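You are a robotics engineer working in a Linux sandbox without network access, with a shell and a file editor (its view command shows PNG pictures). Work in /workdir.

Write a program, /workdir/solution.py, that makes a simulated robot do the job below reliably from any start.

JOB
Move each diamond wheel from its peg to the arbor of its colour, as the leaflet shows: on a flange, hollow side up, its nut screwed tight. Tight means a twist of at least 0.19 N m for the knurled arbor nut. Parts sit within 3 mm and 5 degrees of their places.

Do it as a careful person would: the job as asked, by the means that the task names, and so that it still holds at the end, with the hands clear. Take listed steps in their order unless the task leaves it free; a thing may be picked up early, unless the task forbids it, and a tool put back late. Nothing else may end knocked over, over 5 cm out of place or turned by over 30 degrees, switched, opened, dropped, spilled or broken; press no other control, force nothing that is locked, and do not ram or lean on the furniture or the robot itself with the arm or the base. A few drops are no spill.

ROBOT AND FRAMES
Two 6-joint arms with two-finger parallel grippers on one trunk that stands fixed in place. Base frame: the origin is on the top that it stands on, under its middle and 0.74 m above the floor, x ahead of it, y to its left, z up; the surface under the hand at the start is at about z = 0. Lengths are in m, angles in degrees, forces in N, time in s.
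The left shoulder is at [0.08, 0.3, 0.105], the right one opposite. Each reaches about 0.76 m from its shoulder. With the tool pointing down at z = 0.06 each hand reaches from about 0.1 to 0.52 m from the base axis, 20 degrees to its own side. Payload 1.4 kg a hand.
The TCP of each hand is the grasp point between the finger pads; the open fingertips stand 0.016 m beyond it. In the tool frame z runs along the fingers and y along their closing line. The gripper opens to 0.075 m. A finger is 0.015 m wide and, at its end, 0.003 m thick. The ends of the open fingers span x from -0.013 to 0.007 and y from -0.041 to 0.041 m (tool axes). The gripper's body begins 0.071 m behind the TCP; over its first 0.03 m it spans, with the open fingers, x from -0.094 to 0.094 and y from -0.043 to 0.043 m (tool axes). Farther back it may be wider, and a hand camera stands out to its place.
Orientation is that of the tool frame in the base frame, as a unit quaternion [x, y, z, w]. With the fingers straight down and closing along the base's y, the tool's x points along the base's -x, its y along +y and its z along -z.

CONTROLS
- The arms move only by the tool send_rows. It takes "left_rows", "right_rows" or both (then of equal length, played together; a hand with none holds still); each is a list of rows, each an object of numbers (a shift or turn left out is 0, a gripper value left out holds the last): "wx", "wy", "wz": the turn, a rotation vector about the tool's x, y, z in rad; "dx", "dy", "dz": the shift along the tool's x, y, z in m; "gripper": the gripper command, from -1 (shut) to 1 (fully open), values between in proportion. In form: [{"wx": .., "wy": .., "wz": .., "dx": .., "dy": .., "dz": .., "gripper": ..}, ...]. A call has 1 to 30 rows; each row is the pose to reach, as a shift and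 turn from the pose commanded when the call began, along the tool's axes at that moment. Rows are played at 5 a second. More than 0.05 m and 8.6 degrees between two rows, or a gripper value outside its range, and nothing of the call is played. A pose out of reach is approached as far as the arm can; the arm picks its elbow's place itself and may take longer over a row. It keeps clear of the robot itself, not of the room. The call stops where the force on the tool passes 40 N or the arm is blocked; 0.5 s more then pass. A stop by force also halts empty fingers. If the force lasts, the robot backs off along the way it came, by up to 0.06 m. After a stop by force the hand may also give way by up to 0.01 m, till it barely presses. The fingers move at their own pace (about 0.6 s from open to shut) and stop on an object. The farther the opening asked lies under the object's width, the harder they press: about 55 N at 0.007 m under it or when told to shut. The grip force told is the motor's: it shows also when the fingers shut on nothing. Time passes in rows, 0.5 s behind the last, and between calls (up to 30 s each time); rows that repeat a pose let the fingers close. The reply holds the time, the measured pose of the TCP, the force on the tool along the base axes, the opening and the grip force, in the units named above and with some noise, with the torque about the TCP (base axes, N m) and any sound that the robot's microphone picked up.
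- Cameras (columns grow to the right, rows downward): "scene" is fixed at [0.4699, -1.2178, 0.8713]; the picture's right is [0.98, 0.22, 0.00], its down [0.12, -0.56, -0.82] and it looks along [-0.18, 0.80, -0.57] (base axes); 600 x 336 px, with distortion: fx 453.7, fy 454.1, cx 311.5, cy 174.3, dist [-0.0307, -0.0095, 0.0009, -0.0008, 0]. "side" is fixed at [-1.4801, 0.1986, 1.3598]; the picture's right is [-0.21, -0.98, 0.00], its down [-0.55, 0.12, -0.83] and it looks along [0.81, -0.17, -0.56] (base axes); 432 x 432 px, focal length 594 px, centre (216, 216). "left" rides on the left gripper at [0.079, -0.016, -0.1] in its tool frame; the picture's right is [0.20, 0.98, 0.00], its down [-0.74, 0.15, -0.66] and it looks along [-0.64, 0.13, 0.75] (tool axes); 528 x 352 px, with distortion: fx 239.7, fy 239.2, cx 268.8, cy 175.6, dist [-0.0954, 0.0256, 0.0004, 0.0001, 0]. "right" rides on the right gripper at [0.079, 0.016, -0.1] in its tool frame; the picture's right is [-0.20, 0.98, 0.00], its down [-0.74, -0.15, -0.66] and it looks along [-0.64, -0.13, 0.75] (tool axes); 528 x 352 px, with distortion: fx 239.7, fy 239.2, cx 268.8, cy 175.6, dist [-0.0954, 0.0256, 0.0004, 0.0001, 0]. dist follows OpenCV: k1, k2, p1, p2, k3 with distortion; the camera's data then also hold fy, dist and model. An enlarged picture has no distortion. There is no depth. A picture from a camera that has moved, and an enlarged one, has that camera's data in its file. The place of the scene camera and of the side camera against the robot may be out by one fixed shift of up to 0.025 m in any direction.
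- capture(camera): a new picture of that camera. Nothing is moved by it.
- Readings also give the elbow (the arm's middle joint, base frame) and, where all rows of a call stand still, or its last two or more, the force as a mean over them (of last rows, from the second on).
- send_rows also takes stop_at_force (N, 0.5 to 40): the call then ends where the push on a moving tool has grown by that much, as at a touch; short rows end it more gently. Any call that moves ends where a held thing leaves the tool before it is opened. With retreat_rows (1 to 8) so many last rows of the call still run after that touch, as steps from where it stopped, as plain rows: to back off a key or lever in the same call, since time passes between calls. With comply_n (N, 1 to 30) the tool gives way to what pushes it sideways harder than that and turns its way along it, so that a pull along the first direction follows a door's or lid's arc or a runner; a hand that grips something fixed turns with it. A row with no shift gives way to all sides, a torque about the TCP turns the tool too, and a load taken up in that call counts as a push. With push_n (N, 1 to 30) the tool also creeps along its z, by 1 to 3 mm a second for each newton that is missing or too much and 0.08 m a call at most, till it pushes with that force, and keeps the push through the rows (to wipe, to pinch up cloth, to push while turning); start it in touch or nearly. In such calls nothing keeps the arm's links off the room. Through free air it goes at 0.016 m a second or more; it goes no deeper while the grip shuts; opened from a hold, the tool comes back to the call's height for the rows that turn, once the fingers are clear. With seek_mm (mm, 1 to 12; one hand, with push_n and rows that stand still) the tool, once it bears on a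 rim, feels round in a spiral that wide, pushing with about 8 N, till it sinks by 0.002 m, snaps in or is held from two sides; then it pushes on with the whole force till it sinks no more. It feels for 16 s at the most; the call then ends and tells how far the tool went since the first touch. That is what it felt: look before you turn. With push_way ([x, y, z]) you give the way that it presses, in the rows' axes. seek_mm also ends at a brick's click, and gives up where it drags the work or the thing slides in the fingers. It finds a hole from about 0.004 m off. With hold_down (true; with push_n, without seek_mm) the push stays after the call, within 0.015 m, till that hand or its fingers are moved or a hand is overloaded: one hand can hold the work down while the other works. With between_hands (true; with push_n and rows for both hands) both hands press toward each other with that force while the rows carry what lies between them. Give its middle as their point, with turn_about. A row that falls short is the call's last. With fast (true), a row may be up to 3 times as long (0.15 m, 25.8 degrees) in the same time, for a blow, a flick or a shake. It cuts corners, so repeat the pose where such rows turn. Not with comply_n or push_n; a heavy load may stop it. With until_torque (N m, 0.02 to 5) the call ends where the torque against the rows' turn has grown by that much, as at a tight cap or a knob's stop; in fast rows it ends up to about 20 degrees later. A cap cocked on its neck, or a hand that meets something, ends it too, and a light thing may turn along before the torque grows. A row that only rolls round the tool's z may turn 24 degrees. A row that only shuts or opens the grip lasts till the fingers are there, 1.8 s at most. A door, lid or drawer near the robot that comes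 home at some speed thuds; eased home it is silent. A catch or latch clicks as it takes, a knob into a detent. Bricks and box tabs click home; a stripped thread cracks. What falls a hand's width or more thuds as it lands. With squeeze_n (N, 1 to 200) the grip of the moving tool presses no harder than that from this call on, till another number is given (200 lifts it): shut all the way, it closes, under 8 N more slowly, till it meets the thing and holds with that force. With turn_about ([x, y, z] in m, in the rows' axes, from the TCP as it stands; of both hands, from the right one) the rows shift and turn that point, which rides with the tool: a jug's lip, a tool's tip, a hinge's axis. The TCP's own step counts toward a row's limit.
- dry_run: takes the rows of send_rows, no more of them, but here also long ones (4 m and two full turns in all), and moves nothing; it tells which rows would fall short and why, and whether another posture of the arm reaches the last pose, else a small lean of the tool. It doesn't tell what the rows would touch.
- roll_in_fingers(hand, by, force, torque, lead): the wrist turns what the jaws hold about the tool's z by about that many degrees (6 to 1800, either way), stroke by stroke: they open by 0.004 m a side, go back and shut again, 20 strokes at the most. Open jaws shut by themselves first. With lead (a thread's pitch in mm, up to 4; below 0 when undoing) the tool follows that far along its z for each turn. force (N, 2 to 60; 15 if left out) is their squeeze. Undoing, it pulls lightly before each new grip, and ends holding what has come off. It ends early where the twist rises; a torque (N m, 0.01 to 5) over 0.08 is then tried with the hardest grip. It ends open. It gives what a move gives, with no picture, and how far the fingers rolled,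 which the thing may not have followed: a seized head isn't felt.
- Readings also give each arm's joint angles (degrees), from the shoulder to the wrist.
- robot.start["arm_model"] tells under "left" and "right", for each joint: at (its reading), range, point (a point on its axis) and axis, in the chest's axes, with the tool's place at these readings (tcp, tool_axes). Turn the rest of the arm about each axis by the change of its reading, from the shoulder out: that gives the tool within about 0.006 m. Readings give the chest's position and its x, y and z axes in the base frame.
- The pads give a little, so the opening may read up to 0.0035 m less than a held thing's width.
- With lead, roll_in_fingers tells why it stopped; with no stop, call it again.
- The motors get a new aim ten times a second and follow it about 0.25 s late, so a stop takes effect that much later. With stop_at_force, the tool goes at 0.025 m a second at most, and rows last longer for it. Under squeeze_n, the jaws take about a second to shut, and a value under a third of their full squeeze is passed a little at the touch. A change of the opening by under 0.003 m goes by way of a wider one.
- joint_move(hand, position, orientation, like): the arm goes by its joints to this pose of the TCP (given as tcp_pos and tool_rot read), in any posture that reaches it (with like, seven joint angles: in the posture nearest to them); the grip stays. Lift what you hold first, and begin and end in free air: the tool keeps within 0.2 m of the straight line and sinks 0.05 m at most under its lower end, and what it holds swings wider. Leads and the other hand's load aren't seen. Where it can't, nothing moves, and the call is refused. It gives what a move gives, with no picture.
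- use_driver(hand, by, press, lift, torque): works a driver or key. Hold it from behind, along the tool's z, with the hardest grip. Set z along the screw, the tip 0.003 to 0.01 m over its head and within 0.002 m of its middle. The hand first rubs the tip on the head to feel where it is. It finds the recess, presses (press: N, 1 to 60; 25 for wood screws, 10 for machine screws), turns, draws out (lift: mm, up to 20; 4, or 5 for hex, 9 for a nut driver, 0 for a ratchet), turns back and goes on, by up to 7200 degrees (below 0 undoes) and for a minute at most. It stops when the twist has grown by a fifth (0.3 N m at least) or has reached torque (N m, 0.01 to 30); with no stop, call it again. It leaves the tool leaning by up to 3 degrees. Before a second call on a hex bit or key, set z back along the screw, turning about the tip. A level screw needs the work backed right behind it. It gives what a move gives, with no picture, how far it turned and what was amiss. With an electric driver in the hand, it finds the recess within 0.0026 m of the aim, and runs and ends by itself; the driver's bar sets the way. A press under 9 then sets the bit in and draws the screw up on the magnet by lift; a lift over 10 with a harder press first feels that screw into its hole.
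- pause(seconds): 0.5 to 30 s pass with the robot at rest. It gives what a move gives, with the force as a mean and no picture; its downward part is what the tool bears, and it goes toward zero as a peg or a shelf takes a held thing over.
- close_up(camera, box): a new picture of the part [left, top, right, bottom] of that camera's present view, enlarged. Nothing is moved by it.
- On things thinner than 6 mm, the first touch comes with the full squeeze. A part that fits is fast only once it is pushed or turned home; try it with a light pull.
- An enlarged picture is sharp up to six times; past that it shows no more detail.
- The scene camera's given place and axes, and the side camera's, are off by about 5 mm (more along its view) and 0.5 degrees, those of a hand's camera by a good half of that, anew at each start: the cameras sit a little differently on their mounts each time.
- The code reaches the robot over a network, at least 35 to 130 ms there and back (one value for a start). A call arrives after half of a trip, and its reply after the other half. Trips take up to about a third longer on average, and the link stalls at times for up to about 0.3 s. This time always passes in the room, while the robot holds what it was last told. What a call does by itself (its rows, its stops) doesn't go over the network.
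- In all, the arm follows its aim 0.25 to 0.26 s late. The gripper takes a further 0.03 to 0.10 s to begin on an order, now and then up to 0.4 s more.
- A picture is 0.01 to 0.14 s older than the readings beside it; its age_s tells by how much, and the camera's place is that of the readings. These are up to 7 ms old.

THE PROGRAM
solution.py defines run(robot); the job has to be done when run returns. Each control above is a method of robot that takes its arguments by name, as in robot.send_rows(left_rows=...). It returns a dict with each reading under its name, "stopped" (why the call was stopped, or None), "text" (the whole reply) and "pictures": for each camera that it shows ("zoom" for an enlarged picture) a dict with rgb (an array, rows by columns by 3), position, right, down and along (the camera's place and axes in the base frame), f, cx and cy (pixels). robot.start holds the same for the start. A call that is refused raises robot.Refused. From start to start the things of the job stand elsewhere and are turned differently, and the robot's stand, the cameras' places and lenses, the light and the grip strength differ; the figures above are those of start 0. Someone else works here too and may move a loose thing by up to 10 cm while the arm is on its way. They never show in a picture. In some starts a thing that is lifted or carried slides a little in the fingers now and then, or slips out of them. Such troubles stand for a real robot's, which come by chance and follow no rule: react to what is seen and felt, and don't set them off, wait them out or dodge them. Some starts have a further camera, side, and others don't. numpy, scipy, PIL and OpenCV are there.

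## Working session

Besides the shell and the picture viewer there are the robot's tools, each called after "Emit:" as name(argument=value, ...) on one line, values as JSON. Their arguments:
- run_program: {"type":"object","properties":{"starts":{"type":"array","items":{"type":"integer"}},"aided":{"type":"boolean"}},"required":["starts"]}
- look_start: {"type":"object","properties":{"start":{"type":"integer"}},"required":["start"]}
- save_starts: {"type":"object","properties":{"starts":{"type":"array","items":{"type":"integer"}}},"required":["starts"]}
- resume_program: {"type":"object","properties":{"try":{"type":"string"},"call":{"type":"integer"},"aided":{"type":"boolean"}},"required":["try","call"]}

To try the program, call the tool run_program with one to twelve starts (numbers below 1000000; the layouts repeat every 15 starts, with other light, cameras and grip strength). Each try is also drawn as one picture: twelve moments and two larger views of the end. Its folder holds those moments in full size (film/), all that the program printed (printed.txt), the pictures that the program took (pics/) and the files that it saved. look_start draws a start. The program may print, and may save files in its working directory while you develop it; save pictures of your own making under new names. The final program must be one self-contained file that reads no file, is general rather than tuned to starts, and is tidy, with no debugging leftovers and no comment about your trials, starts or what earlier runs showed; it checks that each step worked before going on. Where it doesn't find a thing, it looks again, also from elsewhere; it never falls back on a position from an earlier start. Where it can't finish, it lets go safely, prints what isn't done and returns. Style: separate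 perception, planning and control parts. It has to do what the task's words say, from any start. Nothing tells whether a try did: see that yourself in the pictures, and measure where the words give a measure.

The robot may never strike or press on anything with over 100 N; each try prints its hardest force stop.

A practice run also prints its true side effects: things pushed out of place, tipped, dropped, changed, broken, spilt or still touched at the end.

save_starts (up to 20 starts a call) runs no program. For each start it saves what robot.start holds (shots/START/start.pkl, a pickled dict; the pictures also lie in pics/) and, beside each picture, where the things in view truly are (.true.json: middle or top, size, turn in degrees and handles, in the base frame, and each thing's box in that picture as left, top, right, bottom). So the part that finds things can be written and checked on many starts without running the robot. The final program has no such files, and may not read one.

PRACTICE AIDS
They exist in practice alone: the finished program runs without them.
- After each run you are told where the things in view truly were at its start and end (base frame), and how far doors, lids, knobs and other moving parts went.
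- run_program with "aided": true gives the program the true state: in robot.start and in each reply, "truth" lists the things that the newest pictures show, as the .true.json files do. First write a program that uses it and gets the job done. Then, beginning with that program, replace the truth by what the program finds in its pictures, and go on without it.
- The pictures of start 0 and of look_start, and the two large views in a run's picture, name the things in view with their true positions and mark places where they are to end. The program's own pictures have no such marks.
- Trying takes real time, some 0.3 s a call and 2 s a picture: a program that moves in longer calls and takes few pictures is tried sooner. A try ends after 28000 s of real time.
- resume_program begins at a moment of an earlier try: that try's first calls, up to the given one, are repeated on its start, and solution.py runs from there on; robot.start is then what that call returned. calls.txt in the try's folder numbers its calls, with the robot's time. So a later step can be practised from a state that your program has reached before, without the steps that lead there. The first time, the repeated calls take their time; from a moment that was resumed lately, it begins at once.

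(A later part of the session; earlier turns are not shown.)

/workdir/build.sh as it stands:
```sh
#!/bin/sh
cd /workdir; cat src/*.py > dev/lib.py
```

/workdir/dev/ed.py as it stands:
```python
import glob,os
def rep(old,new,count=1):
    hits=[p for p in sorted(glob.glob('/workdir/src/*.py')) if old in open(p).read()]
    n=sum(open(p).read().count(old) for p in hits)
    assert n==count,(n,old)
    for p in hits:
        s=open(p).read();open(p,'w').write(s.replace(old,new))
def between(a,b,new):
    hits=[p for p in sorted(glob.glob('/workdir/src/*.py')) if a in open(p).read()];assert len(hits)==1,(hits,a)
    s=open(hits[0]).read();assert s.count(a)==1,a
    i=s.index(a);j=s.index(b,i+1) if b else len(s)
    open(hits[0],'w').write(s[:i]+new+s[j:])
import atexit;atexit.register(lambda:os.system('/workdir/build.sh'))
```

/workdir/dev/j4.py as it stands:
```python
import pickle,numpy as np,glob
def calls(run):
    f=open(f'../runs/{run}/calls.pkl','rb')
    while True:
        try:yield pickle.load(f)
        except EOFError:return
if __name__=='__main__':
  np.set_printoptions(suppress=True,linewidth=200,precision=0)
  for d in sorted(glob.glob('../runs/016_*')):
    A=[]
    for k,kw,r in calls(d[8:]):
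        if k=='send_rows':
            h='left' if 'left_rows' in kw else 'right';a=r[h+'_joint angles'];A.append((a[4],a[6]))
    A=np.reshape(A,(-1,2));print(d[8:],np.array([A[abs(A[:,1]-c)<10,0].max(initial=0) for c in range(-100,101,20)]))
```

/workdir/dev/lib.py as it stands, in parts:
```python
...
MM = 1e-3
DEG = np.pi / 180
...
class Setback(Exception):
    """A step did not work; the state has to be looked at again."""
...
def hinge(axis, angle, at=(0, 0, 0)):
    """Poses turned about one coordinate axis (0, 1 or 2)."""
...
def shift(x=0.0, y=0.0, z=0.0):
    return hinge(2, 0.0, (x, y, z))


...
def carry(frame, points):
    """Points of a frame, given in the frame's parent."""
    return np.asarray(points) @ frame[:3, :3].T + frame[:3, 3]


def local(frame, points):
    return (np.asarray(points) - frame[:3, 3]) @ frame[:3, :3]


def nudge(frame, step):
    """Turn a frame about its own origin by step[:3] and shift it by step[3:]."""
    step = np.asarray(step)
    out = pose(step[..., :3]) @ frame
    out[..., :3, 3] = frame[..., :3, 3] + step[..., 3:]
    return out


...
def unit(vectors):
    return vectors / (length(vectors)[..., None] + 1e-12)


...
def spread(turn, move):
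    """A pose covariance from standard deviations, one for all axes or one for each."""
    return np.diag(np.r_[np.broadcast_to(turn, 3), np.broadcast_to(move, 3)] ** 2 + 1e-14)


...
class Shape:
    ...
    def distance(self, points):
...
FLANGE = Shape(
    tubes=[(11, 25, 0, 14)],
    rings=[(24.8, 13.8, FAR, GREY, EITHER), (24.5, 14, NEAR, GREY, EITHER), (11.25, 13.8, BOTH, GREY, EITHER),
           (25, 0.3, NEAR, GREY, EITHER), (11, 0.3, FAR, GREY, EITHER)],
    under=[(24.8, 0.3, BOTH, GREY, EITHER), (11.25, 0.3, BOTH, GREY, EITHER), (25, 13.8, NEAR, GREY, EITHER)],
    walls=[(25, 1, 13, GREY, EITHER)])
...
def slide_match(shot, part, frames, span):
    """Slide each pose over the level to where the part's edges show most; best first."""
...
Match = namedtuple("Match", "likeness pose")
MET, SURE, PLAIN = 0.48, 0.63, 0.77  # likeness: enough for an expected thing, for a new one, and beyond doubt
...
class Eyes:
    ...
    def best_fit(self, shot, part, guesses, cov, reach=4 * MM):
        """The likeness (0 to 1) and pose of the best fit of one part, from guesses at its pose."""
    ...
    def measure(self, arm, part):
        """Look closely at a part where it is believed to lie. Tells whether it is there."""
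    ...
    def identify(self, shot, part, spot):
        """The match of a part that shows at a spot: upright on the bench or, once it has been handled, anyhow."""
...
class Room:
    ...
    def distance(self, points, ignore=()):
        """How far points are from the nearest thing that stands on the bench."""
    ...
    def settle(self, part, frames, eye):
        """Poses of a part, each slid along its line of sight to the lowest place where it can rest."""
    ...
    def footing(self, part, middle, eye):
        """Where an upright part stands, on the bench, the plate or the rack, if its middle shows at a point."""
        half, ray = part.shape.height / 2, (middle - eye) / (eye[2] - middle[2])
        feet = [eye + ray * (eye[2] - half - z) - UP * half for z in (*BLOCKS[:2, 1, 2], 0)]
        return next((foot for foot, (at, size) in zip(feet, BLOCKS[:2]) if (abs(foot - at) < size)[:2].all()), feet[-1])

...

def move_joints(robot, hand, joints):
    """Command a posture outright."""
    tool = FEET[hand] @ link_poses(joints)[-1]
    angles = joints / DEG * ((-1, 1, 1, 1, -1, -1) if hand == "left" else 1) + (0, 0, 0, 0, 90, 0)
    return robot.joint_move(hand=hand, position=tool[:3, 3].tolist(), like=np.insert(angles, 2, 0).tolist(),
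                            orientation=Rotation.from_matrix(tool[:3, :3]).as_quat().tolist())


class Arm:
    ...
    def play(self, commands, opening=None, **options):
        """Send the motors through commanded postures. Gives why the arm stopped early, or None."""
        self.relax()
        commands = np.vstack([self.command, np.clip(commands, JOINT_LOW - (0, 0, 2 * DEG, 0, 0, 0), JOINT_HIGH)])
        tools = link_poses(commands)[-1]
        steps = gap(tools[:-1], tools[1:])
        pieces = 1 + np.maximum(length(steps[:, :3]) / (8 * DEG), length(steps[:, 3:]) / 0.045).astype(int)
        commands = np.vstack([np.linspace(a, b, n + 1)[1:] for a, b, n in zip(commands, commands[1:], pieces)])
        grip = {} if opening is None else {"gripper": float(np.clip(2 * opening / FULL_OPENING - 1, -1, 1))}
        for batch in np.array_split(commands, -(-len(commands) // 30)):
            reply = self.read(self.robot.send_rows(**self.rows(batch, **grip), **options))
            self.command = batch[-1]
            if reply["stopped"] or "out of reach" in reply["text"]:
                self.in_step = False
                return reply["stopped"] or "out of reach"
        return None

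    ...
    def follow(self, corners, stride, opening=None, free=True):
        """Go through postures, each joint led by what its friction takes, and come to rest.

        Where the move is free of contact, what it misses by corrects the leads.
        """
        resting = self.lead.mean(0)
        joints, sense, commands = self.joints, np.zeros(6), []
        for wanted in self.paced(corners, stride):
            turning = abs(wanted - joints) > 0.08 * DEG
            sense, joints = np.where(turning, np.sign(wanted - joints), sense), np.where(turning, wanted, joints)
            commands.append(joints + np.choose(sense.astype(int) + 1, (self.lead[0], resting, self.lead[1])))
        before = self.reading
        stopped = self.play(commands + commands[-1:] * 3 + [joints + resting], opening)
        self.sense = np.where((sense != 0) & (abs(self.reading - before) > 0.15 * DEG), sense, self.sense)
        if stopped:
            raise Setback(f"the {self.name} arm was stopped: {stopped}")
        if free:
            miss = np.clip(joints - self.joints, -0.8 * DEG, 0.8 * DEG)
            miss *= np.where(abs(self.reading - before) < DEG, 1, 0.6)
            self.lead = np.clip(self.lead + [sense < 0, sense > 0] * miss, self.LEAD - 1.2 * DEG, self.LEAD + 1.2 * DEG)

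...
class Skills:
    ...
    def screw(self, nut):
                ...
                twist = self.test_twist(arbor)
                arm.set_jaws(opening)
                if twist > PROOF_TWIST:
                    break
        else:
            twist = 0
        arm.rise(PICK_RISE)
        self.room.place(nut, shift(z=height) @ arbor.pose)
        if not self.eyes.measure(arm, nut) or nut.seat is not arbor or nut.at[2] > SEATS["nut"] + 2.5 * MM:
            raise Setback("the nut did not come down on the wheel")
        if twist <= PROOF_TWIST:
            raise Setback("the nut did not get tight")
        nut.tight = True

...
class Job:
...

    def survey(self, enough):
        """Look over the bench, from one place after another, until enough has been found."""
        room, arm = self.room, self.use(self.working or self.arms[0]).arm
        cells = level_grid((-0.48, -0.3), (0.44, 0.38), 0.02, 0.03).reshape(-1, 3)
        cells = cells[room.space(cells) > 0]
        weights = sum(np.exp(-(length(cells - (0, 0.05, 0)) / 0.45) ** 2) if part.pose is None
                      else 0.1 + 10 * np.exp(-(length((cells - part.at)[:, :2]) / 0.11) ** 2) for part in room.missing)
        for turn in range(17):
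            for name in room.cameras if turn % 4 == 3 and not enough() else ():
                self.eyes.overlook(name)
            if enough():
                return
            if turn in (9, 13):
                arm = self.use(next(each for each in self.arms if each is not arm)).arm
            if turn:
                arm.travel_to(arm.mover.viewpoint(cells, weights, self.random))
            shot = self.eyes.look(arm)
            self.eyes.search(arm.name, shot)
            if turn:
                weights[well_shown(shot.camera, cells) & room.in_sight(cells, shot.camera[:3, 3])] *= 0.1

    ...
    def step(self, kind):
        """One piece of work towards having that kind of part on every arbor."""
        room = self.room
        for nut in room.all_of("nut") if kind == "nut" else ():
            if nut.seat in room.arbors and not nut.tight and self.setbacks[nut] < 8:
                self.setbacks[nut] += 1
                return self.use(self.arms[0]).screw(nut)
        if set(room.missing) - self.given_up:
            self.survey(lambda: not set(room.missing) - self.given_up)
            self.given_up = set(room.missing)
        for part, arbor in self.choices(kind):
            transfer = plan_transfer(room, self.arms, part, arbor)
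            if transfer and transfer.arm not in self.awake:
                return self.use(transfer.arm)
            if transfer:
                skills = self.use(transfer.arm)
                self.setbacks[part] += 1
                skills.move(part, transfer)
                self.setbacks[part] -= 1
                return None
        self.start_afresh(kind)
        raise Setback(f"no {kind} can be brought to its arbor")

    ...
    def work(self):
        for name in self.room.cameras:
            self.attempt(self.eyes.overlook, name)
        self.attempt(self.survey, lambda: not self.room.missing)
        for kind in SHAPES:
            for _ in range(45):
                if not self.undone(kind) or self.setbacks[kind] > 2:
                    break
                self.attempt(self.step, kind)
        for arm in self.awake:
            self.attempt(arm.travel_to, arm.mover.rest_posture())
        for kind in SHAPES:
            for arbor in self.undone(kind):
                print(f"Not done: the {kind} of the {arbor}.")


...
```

View /workdir/v/a.png

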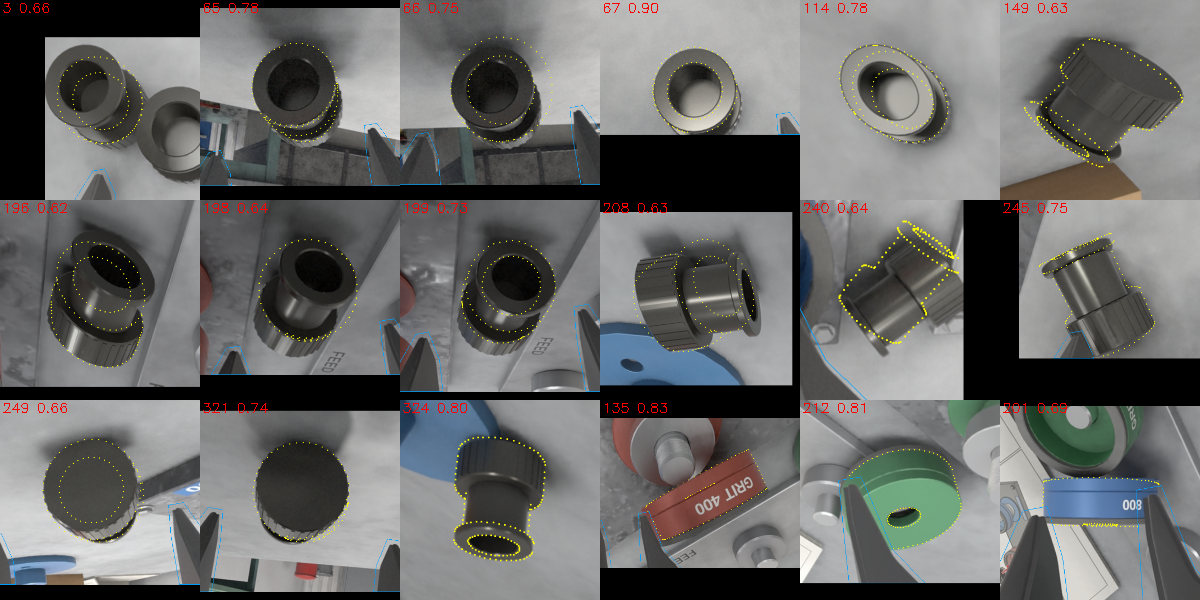

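```bash
cd /workdir/dev; export OMP_NUM_THREADS=1 OPENBLAS_NUM_THREADS=1
python - <<'P'
from ed import *
between('def resting_turns(part):','def edge_rises','''# The tilts in degrees, other than upright, at which a fallen part comes to rest: on the level, and against a thing.
LYING = {"flange": (90,), "wheel": (90, 180), "nut": (90, 180)}
LEANING = {"flange": (12, 28, 60), "wheel": (8, 19, 32, 48, 70, 110, 132, 150, 165), "nut": (20, 72, 106, 160)}


def resting_turns(tilts):
    return [hinge(2, heading) @ hinge(0, tilt * DEG) for tilt in tilts
            for heading in np.linspace(0, 2 * np.pi, 1 + int(19 * np.sin(tilt * DEG) ** 0.6), endpoint=False)]


''')
between('    def identify(self','    def overlook','''    def identify(self, shot, part, spot):
        """The match of a part that shows at a spot: upright on the bench or, once it has been handled, anyhow."""
        frames = slide_match(shot, part, [shift(*self.room.footing(part, spot, shot.camera[:3, 3]))], 30 * MM)
        best = self.best_fit(shot, part, frames, spread(0, (5 * MM, 5 * MM, 0)))
        for tilts, leeway in ((LYING[part.kind], 0.5), ((0, *LEANING[part.kind]), 8)):
            if best.likeness < PLAIN and part.pose is not None:
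                fallen = self.fallen_match(shot, part, spot, tilts, np.array((leeway, leeway, 8)) * DEG)
                best = fallen if fallen.likeness > best.likeness + 0.07 else best
        return best

    def fallen_match(self, shot, part, spot, tilts, leeway):
        """The match of a part that rests at a spot with one of some tilts, give or take a leeway of its turn."""
        eye, middle = shot.camera[:3, 3], shift(z=-part.shape.height / 2)
        frames = self.room.settle(part, [shift(*spot) @ turn @ middle for turn in resting_turns(tilts)], eye)
        frames = slide_match(shot, part, frames, 20 * MM)[:5]
        cov, along = spread(leeway, 5 * MM), np.r_[0, 0, 0, unit(spot - eye)] * 4.9 * MM
        for _ in range(2):
            match = self.best_fit(shot, part, self.room.settle(part, frames, eye), cov - np.outer(along, along))
            frames = [match.pose]
        if match.likeness > MET:                                     # its size may tell of another distance
            frames = nudge(match.pose, np.outer((0, 2, -2, 4, -4), along))
            sized = self.best_fit(shot, part, frames, cov + 2 * np.outer(along, along))
            sunk = carry(sized.pose, part.shape.skin)[:, 2].min() < -8 * MM
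            match = sized if sized.likeness > match.likeness + 0.05 * (sized.likeness < PLAIN) and not sunk else match
        if part.kind == "flange" and unit(local(match.pose, eye))[2] < 0.45:         # edge on, it is like any corner
            if match.likeness < PLAIN or self.room.distance(carry(match.pose, FLANGE.skin), [part]).min() < 0.02:
                return Match(0, match.pose)
        return match

''')
P
grep -n resting_turns ../src/*.py ./*.py | cut -c1-80; cd ..; ./build.sh; cd dev; python ft.py nut flange wheel
```

```text
../src/35_search.py:149:def resting_turns(tilts):
../src/45_eyes.py:167:        frames = self.room.settle(part, [shift(*spot) @ tu
./lib.py:643:def resting_turns(tilts):
./lib.py:956:        frames = self.room.settle(part, [shift(*spot) @ turn @ midd
flange 57 bad 12 bad&sure 1 good likeness pct [0.77 0.82 0.86] err [0.0021 0.2623] t 0.7
   25:2002 t90 0.57 e10 l29; 27:2002 t90 0.35 e25 l90; 31:2002 t90 0.92 e10 l0; 35:2002 t90 0.31 e49 l90; 36:2002 t90 0.37 e21 l90; 41:2002 t90 0.50 e25 l90; 47:2002 t90 0.35 e55 l90; 50:2002 t90 0.48 e18 l90; 53:2002 t90 0.43 e27 l90; 55:2002 t90 0.42 e35 l90; 57:2002 t90 0.48 e36 l90; 126:2006 t90 0.32 e18 l90
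wheel 118 bad 9 bad&sure 5 good likeness pct [0.67 0.73 0.78] err [0.0014 0.4053] t 2.5
   135:1020 t55 0.83 e11 l2; 139:1020 t13 0.50 e5 l158; 201:1025 t54 0.69 e4 l76; 212:1026 t159 0.80 e14 l2; 226:1026 t90 0.78 e14 l0; 263:1028 t14 0.48 e22 l115; 264:1028 t14 0.40 e22 l32; 292:1031 t30 0.41 e57 l30; 308:1032 t160 0.85 e14 l0
nut 104 bad 9 bad&sure 6 good likeness pct [0.72 0.82 0.85] err [0.0018 0.5798] t 0.8
   3:1007 t180 0.66 e2 l24; 65:2002 t90 0.81 e12 l0; 66:2002 t90 0.78 e12 l0; 79:2003 t90 0.52 e7 l90; 114:2005 t180 0.78 e5 l20; 199:1024 t90 0.73 e15 l19; 241:1027 t99 0.63 e10 l9; 314:1032 t72 0.53 e4 l18; 331:85 t159 0.82 e9 l2
```

```bash
cd /workdir/dev; python - <<'P'
from ed import *
rep('''    def survey(self, enough):
        """Look over the bench, from one place after another, until enough has been found."""''','''    def survey(self, enough, from_here=True):
        """Look over the bench, from one place after another, until enough has been found."""''')
rep("        for turn in range(17):\n            for name in room.cameras if","        for turn in range(0 if from_here else 1, 17):\n            for name in room.cameras if")
rep("self.survey(lambda: not set(room.missing) - self.given_up)","self.survey(lambda: not set(room.missing) - self.given_up, from_here=not self.setbacks[kind])")
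rep("self.setbacks[kind] > 2:","self.setbacks[kind] > 4:")
P
cd ..; ./ev 025_start76 100 260; ./lg 025_start76 112 116; W=200 ./lg 025_start76 395 436 "jaws|trim|look|route" | cut -c1-175
```

```text
#101 SEARCH missing []
#111 PLAN flange [-368 -75 0 ] -> blue arbor 'left', 4.69, -30, 75, [ -64, -14, 145, 44, 30, -102], [-280, -20, 0
#115 PRINT the left arm was stopped: out of reach.
#117 PLAN flange [-343 129 0 ] -> blue arbor 'right', 0.44, 15, 75, [74, 49, 50, 64, -3, -1], [130, 0, 28] 0.
#147 PLAN flange [-259 305 0 ] -> red arbor 'left', 1.54, 0, 75, [ -6, 24, 94, 64, -0, -35], [-280, -20, 0] 1.
#150 PRINT the left arm finds no free way.
#150 PLAN flange [-368 -75 0 ] -> red arbor 'left', 4.69, -30, 75, [ -64, -14, 145, 44, 30, -102], [-280, -20, 0
#154 PRINT the left arm was stopped: out of reach.
#156 PLAN flange [-259 305 0 ] -> red arbor 'left', 1, 5, 75, [ -8, 20, 98, 59, -3, -29], [-280, -20, 0] 1.3
#161 PLAN flange [-259 299 1 ] -> red arbor 'left', 1, 0, 75, [ -4, 20, 99, 63, -0, -56], [-280, -20, 0] 1.
#180 PLAN flange [-279 -20 -0] -> red arbor 'right', 0.01, 0, 75, [77, 24, 92, 62, -3, 1], [ 0, 0, 28]
#209 PLAN flange [-368 -75 0 ] -> green arbor 'left', 4, -30, 75, [ -64, -14, 144, 44, 31, -102], [-280, -20, 
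#215 PRINT the left arm was stopped: out of reach.
#217 PLAN flange [-368 -75 0 ] -> green arbor 'left', 4, -30, 75, [ -64, -14, 144, 44, 31, -102], [-280, -20, 
#220 PRINT the left arm was stopped: out of reach.
#222 PLAN flange [-368 -75 0 ] -> green arbor 'left', 4, -30, 75, [ -64, -14, 144, 44, 31, -102], [-280, -20, 
#225 PRINT the left arm was stopped: out of reach.
#227 PLAN flange [-368 -75 0 ] -> green arbor 'left', 4, -30, 75, [ -64, -14, 144, 44, 31, -102], [-280, -20, 
#230 PRINT the left arm was stopped: out of reach.
#232 PLAN flange [-368 -75 0 ] -> green arbor 'left', 4, -30, 75, [ -64, -14, 144, 44, 31, -102], [-280, -20, 
#235 PRINT the left arm was stopped: out of reach.
#237 PLAN flange [-368 -75 0 ] -> green arbor 'left', 4, -30, 75, [ -64, -14, 144, 44, 31, -102], [-280, -20, 
#256 PLAN flange [-280 -19 -1] -> green arbor 'right', 0.22, 0, 75, [78, 25, 91, 62, -3, -6], [-130, 0, 28] 
#112 t96  jaws 75.0 74.9
#112 t96  route 3 [ -64. -14. 145. 44. 30. -102.] 0.6s
#115 t105 PRINT Setback: the left arm was stopped: out of reach.
#115 t105 STEP
#397 t619  mv r [ 13.3 0.5 -0.5 0.4 -0.6 -181.4] err [ 0.1 -0.4 -0. 0.1 0.1 0.1] [-0.4 -0.1 2.5] F [-1.9, -0.3, -1.3] tw -0.05 w 56.5
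#398 t621  mv r [0. 0.4 0. 0. 0. 0. ] err [-0. 0.2 0. -0. -0.1 -0. ] [-0.1 0.1 -1.5] F [-2.1, -0.1, -0.7] tw 0.02 w 56.5
#401 t632  mv r [-13.5 -0.4 0.9 -0.9 0. 181.6] err [ 0.1 -0.1 -0.1 -0.1 0.1 -0.6] [-0.1 0.1 0.6] F [-0.4, -1.2, -0.5] tw -0.08 w 37.1
#404 t641  mv r [ 13.3 0.2 -0.7 0.7 -0.4 -181.1] err [-0. 0. 0. 0.1 -0.1 -0.1] [-0.3 -0.7 -0.4] F [0.3, 0.2, -0.7] tw 0.01 w 56.2
#407 t651  mv r [-13.4 -0.2 0.8 -0.8 0.2 181.6] err [-0. 0.1 -0.5 0.5 0. -0.5] [ 0.1 -0.1 1.6] F [-1.2, -0.7, 0.3] tw -0.1 w 37.4
#410 t660  mv r [ 13.4 0.1 -0.4 0.4 -0.3 -181.1] err [-0. 0.1 -0.1 -0.2 0.1 0.2] [ 1. 0.5 -0.4] F [-0.2, 0.9, -0.4] tw -0.03 w 56.5
#413 t671  mv r [-13.3 -0.2 0.9 -0.9 0.1 181.5] err [ 0. -0. -0.3 0.3 0.2 -0.4] [ 0.1 -0.1 1.5] F [0.6, -0.6, -0.1] tw -0.01 w 37.4
#416 t680  mv r [ 13.3 0.2 -0.5 0.4 -0.4 -181.2] err [ 0.1 -0.1 0. -0. 0. 0.2] [-0.5 0.1 0.3] F [3.3, 0.2, 0.5] tw 0.05 w 56.5
#419 t691  mv r [-13.4 -0. 0.8 -0.9 0.2 181.4] err [-0. -0.1 -0.3 0.3 0.2 -0.5] [ 0.6 -0.6 2. ] F [1.8, 0.1, 0.8] tw -0.04 w 37.1
#422 t700  mv r [ 13.3 0.2 -0.4 0.4 -0.5 -181.1] err [-0.1 0.2 -0.4 0.3 0.2 -0.1] [ 1.1 -0. 0.3] F [2.4, 0.0, 0.8] tw 0.03 w 56.2
#425 t710  mv r [-13.3 -0.3 1.3 -1.2 0.1 181.6] err [ 0.2 -0.4 0. -0.6 0.8 -3.2] [ 0.6 -0.6 2.1] F [0.1, -1.4, -0.2] tw -0.57 w 37.4
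#427 t716  mv r [ 7.3 11.8 -17.6 6.7 -0.9 -96.9] err [-0.1 0.2 -0.9 0.5 0.1 0. ] [1.2 0.6 2.1] F [1.9, 0.0, 0.4] tw 0.02 w 56.2
#430 t720 TWIST 0.6014204764378153
#432 t724  mv r [-0. 1. -8.9 7.9 0. -0. ] err [-0. -0.3 0.1 -0.2 -0.1 0. ] [-0. 0.4 1.1] F [-1.8, 0.2, -0.9] tw 0.01 w 56.2
#434 t724 MEASURE nut True 0.88 [130.1 -0.1 52.6] moved [ 0.1 -0.1 2.5] lean 1.72 seat blue arbor true-seen [-0.2 0.6 -2.6] tilt 0 yaw 87.0
#434 t724 PRINT Setback: the nut did not come down on the wheel.
#434 t724 STEP
#434 t724 STEP nut
#434 t724 == screw
#436 t729  mv r [-6.4 -9. 14. -6.2 0.4 63.8] err [ 0. -0.3 0.4 -0.2 0. 0.1] [-0.4 -0.4 0. ] F [-2.5, -0.7, -1.6] tw -0.03 w 56.2
```

```bash
cd /workdir/dev; python - <<'P'
from j4 import *
import re
for run in ('025_start76','025_start86'):
  for n,(k,kw,r) in enumerate(calls(run)):
    if isinstance(r,dict) and 'out of reach' in r['text']:
        h='left' if 'left_rows' in kw else 'right'
        print(run,n,k,len(kw[h+'_rows']),r.get(h+'_joint angles'),[l[:330] for l in r['text'].split('\n') if 'reach' in l][:1])
    if n>160:break
P
cat ../src/15_kinematics.py ../src/55_motion.py
```

```text
025_start76 115 send_rows 22 [64.2, -13.6, 0.0, 144.3, 43.7, 60.5, 101.5] ["left hand out of reach, approached as far as the arm can: row 18 (row 18: the arm would meet the robot's body; short by 0.004 m and 1.0 degrees)"]
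025_start76 154 send_rows 19 [64.1, -13.7, 0.0, 144.3, 43.5, 60.0, 102.2] ["left hand out of reach, approached as far as the arm can: row 15 (row 15: the arm would meet the robot's body; short by 0.004 m and 1.0 degrees)"]
025_start86 112 send_rows 10 [92.2, 31.5, 0.0, 82.4, 44.1, 87.5, -8.6] ["right hand out of reach, approached as far as the arm can: row 3 (row 3: the arm would meet the robot's body; short by 0.003 m and 0.0 degrees)"]

# ------------------------------------------------------------------------- kinematics

# Each joint's axis and its place on the link before it.
JOINTS = ((2, (0, 0, 0)), (1, (0.02, 0, 0.105)), (1, (0, 0, 0.264)),
          (1, (-0.06, 0, 0.245)), (0, (0, 0, 0.074)), (2, (0, 0, 0)))
JOINT_LOW = np.array([-148, -88, 29, -88, -88, -118]) * DEG
JOINT_HIGH = np.array([148, 118, 175, 88, 88, 118]) * DEG
WRIST_TO_TOOL = shift(0.044, 0, 0.1663)
FEET = {"left": shift(0.06, 0.3), "right": shift(0.06, -0.3)}
MIDDLE_POSTURE = np.array([0, 25, 74, 81, 0, 0]) * DEG      # here the tool is close to where it is read
FULL_OPENING = 75 * MM


def link_poses(joints):
    """The poses of five links and of the tool in the frame of the arm's foot."""
    steps = (hinge(axis, joints[..., i], at) for i, (axis, at) in enumerate(JOINTS))
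    frames = list(itertools.accumulate(steps, np.matmul))
    return frames[:5] + [frames[5] @ WRIST_TO_TOOL]


def solve_joints(tool):
    """The joints for tool poses, elbow up; out of reach, the elbow comes out below its range."""
    wrist = (tool @ inverse(WRIST_TO_TOOL))[..., :3, 3]
    swing = np.arctan2(wrist[..., 1], wrist[..., 0])
    turned = hinge(2, -swing) @ tool
    pitch = np.arctan2(turned[..., 0, 2], turned[..., 2, 2]) % (2 * np.pi)
    side = -np.arcsin(np.clip(turned[..., 1, 2], -1, 1))
    rolled = hinge(0, -side) @ hinge(1, -pitch) @ turned
    shoulder, upper, fore, hand = (np.array(at) for _, at in JOINTS[1:5])
    out = length(wrist[..., :2]) - shoulder[0] - hand[2] * np.sin(pitch)
    up = wrist[..., 2] - shoulder[2] - hand[2] * np.cos(pitch)
    a, b = length(upper), length(fore)
    bend = np.arccos(np.clip((out ** 2 + up ** 2 - a ** 2 - b ** 2) / (2 * a * b), -1, 1))
    lift = np.arctan2(out, up) - np.arctan2(b * np.sin(bend), a + b * np.cos(bend))
    elbow = bend - np.arctan2(fore[0], fore[2])
    roll = np.arctan2(rolled[..., 1, 0], rolled[..., 0, 0])
    return np.stack([swing, lift, elbow, pitch - lift - elbow, side, roll], -1)


def joint_room(joints):
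    """How far the tightest joint is from the end of its range."""
    return np.minimum(joints - JOINT_LOW, JOINT_HIGH - joints).min(-1)


def tool_reading(reply, hand):
    return pose(Rotation.from_quat(reply[f"{hand}_tool_rot"]).as_rotvec(), reply[f"{hand}_tcp_pos"])

# ------------------------------------------------------------------- planning: motions

# Balls (x, y, z, radius) in millimetres that cover a finger, from its inner face, and the gripper.
FINGER_BALLS = np.array([(x, y, z, r) for z, y, r, xs in (
    (13.3, 1.5, 2.2, (-4, 0, 4.3)), (6, 2, 3.5, (-9, -3, 3.5)), (-4, 2.5, 5, (-15, -6, 2.5)),
    (-17, 4, 7.5, (-26, -13, 1)), (-34, 8, 12, (-40, -21, -2)), (-56, 11, 18, (-58, -32, -7))) for x in xs])
PALM_BALLS = np.array(
    [(x, y, z, r) for x, z, r in ((-86, -72, 20), (-70, -94, 33), (-28, -94, 33)) for y in (-32, 0, 32)]
    + [(-44, 0, -128, 40), (-44, 0, -166, 46), (5, 0, -118, 18), (45, 0, -112, 18)])
CLEAR = 12 * MM                      # kept free round the arm while it travels
BODY_MARGIN = 20 * MM                # more round the robot's own body
CRUISE = 58 * MM                     # above anything that lies loose on the bench


def spaced(corners, step):
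    """Joints along a chain of corners, at most that far apart."""
    parts = [np.linspace(a, b, 2 + int(abs(b - a).max() / step))[1:] for a, b in zip(corners, corners[1:])]
    return np.vstack([corners[0]] + parts)


def travel(a, b):
    """Roughly how far the hand goes between two postures."""
    return length((a - b) * (0.35, 0.3, 0.25, 0.15, 0.12, 0.05))


def retreats(joints):
    """Postures swung back towards the front, and drawn in."""
    folded = np.array((0, -35, 80, 70, 0, 0)) * DEG
    return np.array([joints * (0.7, 1, 1, 1, 1, 1), joints * (1, 0, 0, 0, 0, 1) + folded])


def cheapest_way(cost):
    """The nodes from the first to the second of a graph; none if they are not joined."""
    reached, before = dijkstra(cost, indices=1, return_predecessors=True)
    way = [0] if np.isfinite(reached[0]) else []
    while way and way[-1] != 1:
        way.append(before[way[-1]])
    return way


class Mover:
    """Finds free postures and routes for one arm."""

    def __init__(self, room, name, model):
        self.room, self.name, self.model = room, name, model
        self.other_arm = np.zeros((0, 3)), np.zeros(0)
        self.shunned = []            # postures that have failed

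    def hand_balls(self, opening, load=None):
        """Centres in the tool's frame and radii; load is a held part with its pose in that frame."""
        balls = [FINGER_BALLS * (1, side, 1, 1) * MM + (0, side * opening / 2, 0, 0) for side in (1, -1)]
        balls += [PALM_BALLS * MM, np.r_[carry(self.model.mount, (0, 0, -0.012)), 0.026]]
        if load:
            balls.append(np.pad(carry(load[1], load[0].shape.skin), ((0, 0), (0, 1))))
        balls = np.vstack(balls)
        return balls[:, :3], balls[:, 3]

    def balls(self, joints, hand, as_read=False):
        """Balls that cover the arm, the hand's last: in the room, or where the robot itself takes them to be."""
        links = [FEET[self.name] @ link for link in link_poses(joints)] if as_read else self.model.links(joints)
        shoulder, elbow, wrist, knuckle = (link[..., :3, 3] for link in links[1:5])
        crook = elbow - 0.06 * links[2][..., :3, 0]
        motor = knuckle - 0.055 * links[3][..., :3, 0]
        rods = (shoulder, elbow, (0.3, 0.55, 0.8, 1)), (crook, wrist, (0.1, 0.35, 0.6, 0.8, 1)), (wrist, motor, (1,))
        arm = np.stack([a + t * (b - a) for a, b, along in rods for t in along], -2)
        held = hand[0] @ np.swapaxes(links[5][..., :3, :3], -1, -2) + links[5][..., None, :3, 3]
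        return np.concatenate([arm, held], -2), np.r_[np.full(arm.shape[-2], 0.048), hand[1]]

    def clearance(self, joints, hand, ignore=(), bench=0.0):
        """For each posture, the least room round the arm; for the fingertips the bench counts as lower by that much."""
        centres, radii = self.balls(joints, hand)
        room = np.minimum(self.room.space(centres, ignore), centres[..., 2] + bench * (radii < 6 * MM)) - radii
        upper_arm, rest = centres[..., :3, :], centres[..., 3:, :]
        as_read = self.balls(joints, hand, as_read=True)[0][..., 3:, :]
        body = np.minimum(trunk_distance(local(self.room.stand, rest)), trunk_distance(as_read))
        for centre, size in zip(*self.other_arm):
            if size > 0.015:
                body = np.minimum(body, length(rest - centre) - size - 0.02)
        body = np.where(radii[3:] > 0, body - radii[3:], np.inf)
        body = np.maximum(0.37 * (body + 4 * MM), body - BODY_MARGIN)
        own = length(rest[..., 7:, None, :] - upper_arm[..., None, :, :]).min(-1) - 0.05 - radii[10:]
        failed = travel(joints[..., None, :], np.reshape(self.shunned, (-1, 6))) - (12 + 4 * len(self.shunned)) * MM
        return np.concatenate([room[..., 2:], body, own, failed], -1).min(-1)

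    def hooked(self, joints, hand):
        """Which postures are caught behind the trunk, so that the arm can neither swing back nor draw in."""
        caught = abs(joints[:, 0]) > 55 * DEG
        if caught.any():
            ways = np.linspace(joints[caught], retreats(joints[caught]), 9)
            centres, radii = self.balls(ways, hand, as_read=True)
            room = (trunk_distance(centres) - radii)[..., 3:].min(-1)
            caught[caught] = (room < np.minimum(room[0], BODY_MARGIN + CLEAR) - 2 * MM).any(0).all(0)
        return caught

    def height(self, joints, hand):
        """For each posture, how high the lowest point of the hand and its load is."""
        centres, radii = self.balls(joints, hand)
        return (centres[..., 2] - radii)[..., 10:].min(-1)

    def lifted(self, joints):
        """Postures with the hand raised from this one, swung back or drawn in."""
        tool = self.model.tool(joints)
        across = self.model.links(joints)[1][:3, 1]
        tries = [nudge(tool, np.r_[-tilt * DEG * across, 0, 0, rise])
                 for rise in (0.025, 0.05, 0.085) for tilt in (0, 10, 22)]
        return np.vstack([self.model.joints_for(np.array(tries)), *np.linspace(joints, retreats(joints), 4)[1:]])

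    def route(self, start, goal, hand):
        """Corners of a short way between two postures that keeps clear, or None."""
        random = np.random.default_rng(0)
        ends = np.vstack([self.lifted(start), self.lifted(goal)])
        ends = np.vstack([start, goal, ends[joint_room(ends) > 2 * DEG]])
        mix, scatter = random.random((2, 220, 1))
        more = random.choice(ends, 220) * mix + random.choice(ends, 220) * (1 - mix)
        more += random.normal((0, -16, 0, -12, 0, 0), (24, 24, 24, 24, 10, 50), (220, 6)) * DEG * scatter
        drops = self.height(more[::2], hand) - CRUISE - random.uniform(0.005, 0.06, 110)
        more[::2] = self.model.joints_for(pose(at=-UP * drops[:, None]) @ self.model.tool(more[::2]))
        more = more[joint_room(more) > 2 * DEG]
        nodes = np.vstack([ends, more[self.clearance(more, hand) > 2 * CLEAR]])
        tight = np.minimum(self.clearance(nodes[:2], hand), CLEAR) - 1.5 * MM
        cost = travel(nodes[:, None], nodes) + 0.03 + self.fall(nodes, hand)
        cost = (cost + cost.T) / 2
        checked = np.zeros(cost.shape, bool)
        for patience in range(200, 0, -1):
            way = cheapest_way(cost)
            legs = [(a, b) for a, b in zip(way, way[1:]) if not checked[a, b]]
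            if not legs or (patience < 170 and cheapest_way(np.where(checked, cost, np.inf))):
                break
            for a, b in legs:
                checked[a, b] = checked[b, a] = True
                cost[a, b] = cost[b, a] = cost[a, b] + self.toll(nodes[[a, b]], nodes[:2], tight, hand)
        way = cheapest_way(np.where(checked, cost, np.inf))
        return nodes[way] if way else None

    def toll(self, leg, ends, tight, hand):
        """The extra cost of a leg for going low or near things; the route's ends may be tight."""
        joints = spaced(leg, 2 * DEG)
        room = self.clearance(joints, hand)
        needed = np.minimum((tight + 0.25 * travel(joints[:, None], ends)).min(1), CLEAR)
        if (room < needed).any():
            return np.inf
        low, near = self.height(joints, hand) < CRUISE, np.clip(2 - room / CLEAR, 0, 1)
        rates = 4 * low + 3 * near + 10 * self.fall(joints, hand)
        return length(np.diff(self.model.tool(joints)[:, :2, 3], axis=0)) @ rates[1:]

    def fall(self, joints, hand):
        """A cost for holding a part higher than it has to go."""
        return 2 * np.maximum(self.height(joints, hand) - STUD_TOP - 2 * CLEAR, 0) * (hand[1] == 0).any()

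    def rest_posture(self):
        """A high posture, with the upper arm upright, that faces away from the arbors."""
        postures = np.array([(swing, 0, 42, 82, 0, 0) for swing in range(-90, 91, 15)]) * DEG
        room = np.minimum(self.clearance(postures, self.hand_balls(FULL_OPENING)), 0.04)
        return postures[np.argmax(20 * room + length(self.model.tool(postures)[:, :2, 3]) - 0.1 * abs(postures[:, 0]))]

    def viewpoint(self, points, weights, random):
        """A free posture from which the hand's camera sees much of some points, from a new angle."""
        postures = random.uniform((-100, -25, 50, 35, -40, -105), (100, 50, 120, 78, 40, 105), (1500, 6)) * DEG
        tools = self.model.tool(postures)
        postures = postures[(abs(tools[:, 2, 3] - 0.21) < 0.08) & (tools[:, 2, 2] < -0.6)]
        postures = postures[self.clearance(postures, self.hand_balls(FULL_OPENING)) > 0.045]
        cameras = self.model.tool(postures) @ self.model.lens()
        shown = np.array([well_shown(camera, points) for camera in cameras])
        earlier = np.array([reading for reading, *_ in self.model.sightings if reading is not None]).reshape(-1, 6)
        novelty = 0.3 + length(postures[:, None, 3:] - earlier[-4:, 3:]).min(1, initial=1)
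        best = np.argsort(-novelty * (shown @ weights))[:8]
        gains = [novelty[i] * weights[shown[i]] @ self.room.in_sight(points[shown[i]], cameras[i, :3, 3]) for i in best]
        return postures[best[np.argmax(gains)]]
```

```bash
cd /workdir/dev; python - <<'P'
from ed import *
rep('''                return reply["stopped"] or "out of reach"
''','''                return reply["stopped"] or FELL_SHORT
''')
rep('''if reply["stopped"] or "out of reach" in reply["text"]:''','''if reply["stopped"] or FELL_SHORT in reply["text"]:''')
rep('''def move_joints(robot''','''FELL_SHORT = "out of reach"


def move_joints(robot''')
rep('''        if stopped:
            raise Setback(f"the {self.name} arm was stopped: {stopped}")
''','''        if stopped == FELL_SHORT:
            if abs(joints - self.joints).max() < 2 * DEG:
                return
            self.mover.shunned.append(self.joints)
        if stopped:
            raise Setback(f"the {self.name} arm was stopped: {stopped}")
''')
rep('''        if not self.eyes.measure(arm, nut) or nut.seat is not arbor or nut.at[2] > SEATS["nut"] + 2.5 * MM:
''','''        highest = SEATS["nut"] + (4 * MM if height < SEATS["nut"] + MM else 2.5 * MM)
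        if not self.eyes.measure(arm, nut) or nut.seat is not arbor or nut.at[2] > highest:
''')
P
cd ..; W=165 ./lg 025_start92 379 397 "jaws|trim|look|route"; echo; W=120 ./lg 025_start80 440 567 "jaws|trim|look|route| mv |STEP"; ./lg 025_start80 440 567 | grep " mv " | awk '{for(i=1;i<=NF;i++)if($i=="tw")t=$(i+1); if($NF<45)printf "%s:%s ",$1,t}'
```

```text
#379 t719 MEASURE nut True 0.9 [ 0.3 0.4 51.3] moved [0.3 0.4 1.3] lean 1.66 seat red arbor true-seen [-0.1 -0.4 -1.3] tilt 0 yaw -127.0
#379 t719 STEP nut
#379 t719 PLAN nut [301.4 80.7 0. ] -> green arbor ('right', (1.53), (-15.0), (62.0), ([-10., 54., 39., 73., -13., 108.]), ([-130., 0., 55.])) 0.4s
#379 t719 == reach_for
#382 t729  mv r [-40.8 38.5 -46.9 1.6 -14.2 114.7] err [ 0. -0.1 0.9 -1.8 0.2 0.2] [ 3.6 2. -3. ] F [-7.3, 1.5, -2.8] tw -0.05 w 62.1
#384 t729 MEASURE nut True 0.83 [301.7 82.2 -1.3] moved [ 0.3 1.5 -1.3] lean 0.07 seat None true-seen [-1.2 -1.5 1.3] tilt 0 yaw 155.0
#385 t732  mv r [ 0. 0. 0. -0.6 -1. 0. ] err [ 0. 0.3 -1.8 0.7 0.3 -0. ] [2.9 1. 5.7] F [8.3, -2.1, 4.1] tw -0.0 w 62.1
#386 t734  mv r [0. 0. 0. 0.6 0. 0. ] err [-0. -0.7 0.1 -1.2 -0. 0. ] [3.9 2.7 7.1] F [-7.9, 0.5, -3.4] tw -0.04 w 62.1
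#387 t736  mv r [ 0.2 1.7 5.3 -3.6 0.4 0. ] err [-0. 0.4 0.1 -0.4 -0.2 -0.2] [ 0.4 0.5 -3.6] F [-3.5, 0.6, -1.8] tw -0.04 w 62.1
#388 t738  mv r [ 0. -0.2 0. 0. 0. 0. ] err [ 0. 0.4 -1.3 0.8 0.1 0. ] [0.9 0.6 2.3] F [8.9, -1.6, 2.1] tw -0.03 w 62.1
#389 t741  mv r [0. 0.2 0. 0.4 0. 0. ] err [-0. -0.8 0.6 1. -0.1 0. ] [-3.9 -3.1 4.2] F [-3.6, 2.2, -1.4] tw -0.02 w 62.1
#390 t744 PRINT Setback: the right arm was stopped: stopped in row 10 (right hand): the force on the tool passed its limit at 40 N (the readings are from after
#390 t744 STEP
#392 t748  mv r [ 0. -6.7 0. 0. 0. 0. ] err [-0. 0.4 0.5 0.5 -0. -0. ] [-2.7 -2. -6.9] F [5.1, -0.4, 1.0] tw 0.05 w 62.1
#392 t748 STEP nut
#392 t748 PLAN nut [301.7 82.2 -1.3] -> green arbor ('right', (1.57), (25.0), (62.0), ([-1., 49., 45., 52., 4., 4.]), ([-130., 0., 55.])) 0.5s
#392 t748 == reach_for
#395 t755  mv r [ 9.3 -4.4 8.9 -15.2 17.9 -104.6] err [ 0.1 -0.2 -0.9 -0.6 0. 0. ] [3.6 4.2 6.9] F [7.4, -0.7, 2.4] tw 0.07 w 62.1
#397 t755  ident nut [301.7 82.2 20.7] 0.78 (([315.2, 90.2, 4.6]), (0.8)) true-seen [-7.4 -6.6 -4.6] tilt 0 yaw 154.0 1.6s
#397 t755 MEASURE nut True 0.78 [315.2 90.2 4.6] moved [13.5 8.1 5.9] lean 0.8 seat None true-seen [-7.4 -6.6 -4.6] tilt 0 yaw 154.0
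#397 t755 STEP nut
#397 t755 PLAN nut [315.2 90.2 4.6] -> green arbor ('right', (1.58), (25.0), (62.0), ([-1., 53., 39., 55., 3., 1.]), ([-130., 0., 55.])) 0.3s
#397 t755 == reach_for

#441 t783 MEASURE nut True 0.93 [ 0.4 0.3 50.8] moved [0.4 0.3 0.8] lean 1.46 seat red arbor true-seen [-0.1 -0.5 
#441 t783 PLAN nut [318.7 73.4 0. ] -> green arbor ('right', (1.97), (30.0), (62.0), ([-2., 48., 51., 48., 4., 1.]
#441 t783 == reach_for
#446 t790 MEASURE nut True 0.85 [318.8 74. 1.3] moved [0.1 0.6 1.3] lean 0.19 seat None true-seen [-1.3 -0.3 -1.3]
#455 t809 == take
#457 t814 == put
#462 t822 LOAD nut True 0.75 [-131.1 -11.9 81. ] slip [-1.23 0.75 0.73] [ 1.2 1. -0.4] lean 2.47 true-seen [ 0.6 1
#462 t822 == thread_on
#465 t826 LOAD nut True 0.69 [-129.8 -5.4 67.6] slip [ 0.27 0.12 -0.16] [ 0. -0.3 -0.1] lean 2.59 true-seen [-0.1 
#470 t837 == lower
#474 t841 MEASURE nut True 0.71 [-130.1 -0.2 55.4] moved [-0.1 -0.2 0.4] lean 0.41 seat green arbor true-seen [ 0.
#474 t841 == screw
#547 t1069 MEASURE nut True 0.76 [-129.6 -0.4 50.6] moved [ 0.4 -0.4 0.6] lean 0.47 seat green arbor true-seen [ 0
#547 t1069 PRINT Setback: the nut did not get tight.
#547 t1069 == screw
#560 t1104 TWIST 0.7543931189678452
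#564 t1108 MEASURE nut True 0.85 [-129.9 -0.4 50.8] moved [ 0.1 -0.4 0.8] lean 1.01 seat green arbor true-seen [ 0
#567 t1116 END
#457:-0.01 #460:-0.03 #463:0.01 #466:0.01 #467:0.01 #468:0.04 #469:0.01 #470:0.01 #471:0.05 #482:-0.08 #489:-0.09 #495:-0.03 #501:-0.08 #507:-0.13 #513:-0.16 #519:-0.13 #525:-0.19 #531:-0.17 #537:-0.18 #543:-0.13 #555:-0.24 
```

```bash
cd /workdir; ./build.sh; ./res 025_start85 394 nut 12
```

```text
(no output)
```

Emit:
resume_program(try="025_start85", call=394, aided=true)

```text
start 85: the program ran to its end; ended at 1223 s after 231 calls; force stops 0; side effects: none; picture: runs/026_start85/film.png
truly, at the start (base frame, m): backing flange middle [0.11, -0.019, 0.007], turned -15.0 degrees; green diamond wheel middle [0.414, -0.088, 0.038], turned -45.0 degrees; backing flange middle [0.2, 0.182, 0.007], turned 158.0 degrees; red diamond wheel middle [0.506, -0.18, 0.038], turned -45.0 degrees; backing flange middle [0.143, -0.145, 0.007], turned -176.0 degrees; blue diamond wheel middle [0.322, 0.004, 0.038], turned -45.0 degrees; knurled arbor nut middle [0.239, -0.286, 0.022], turned -133.0 degrees; knurled arbor nut middle [0.619, -0.327, 0.022], turned -89.0 degrees; knurled arbor nut middle [0.497, -0.423, 0.022], turned -10.0 degrees; wheel magazine leaflet middle [0.572, -0.004, 0.133], turned -46.0 degrees; clamp disc middle [0.643, -0.481, 0.013], turned -5.0 degrees; grinding segment middle [0.695, -0.613, 0.049], turned 45.0 degrees; grinding segment middle [0.722, -0.586, 0.049], turned 45.0 degrees; grinding segment middle [0.75, -0.558, 0.049], turned 45.0 degrees
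truly, at the end (base frame, m): backing flange middle [0.311, -0.191, 0.035], turned -32.0 degrees; green diamond wheel middle [0.219, -0.099, 0.056], turned -26.0 degrees; backing flange middle [0.219, -0.099, 0.035], turned 137.0 degrees; red diamond wheel middle [0.311, -0.191, 0.056], turned -9.0 degrees; backing flange middle [0.403, -0.283, 0.035], turned 155.0 degrees; blue diamond wheel middle [0.403, -0.283, 0.056], turned -85.0 degrees; knurled arbor nut middle [0.403, -0.283, 0.072], turned -118.0 degrees; knurled arbor nut middle [0.219, -0.099, 0.072], turned 48.0 degrees; knurled arbor nut middle [0.311, -0.191, 0.072], turned 28.0 degrees; wheel magazine leaflet middle [0.572, -0.004, 0.133], turned -46.0 degrees
the fingers did not get to the nut. [416, 479]x2; the held thing left the tool [433, 513]x2;
```

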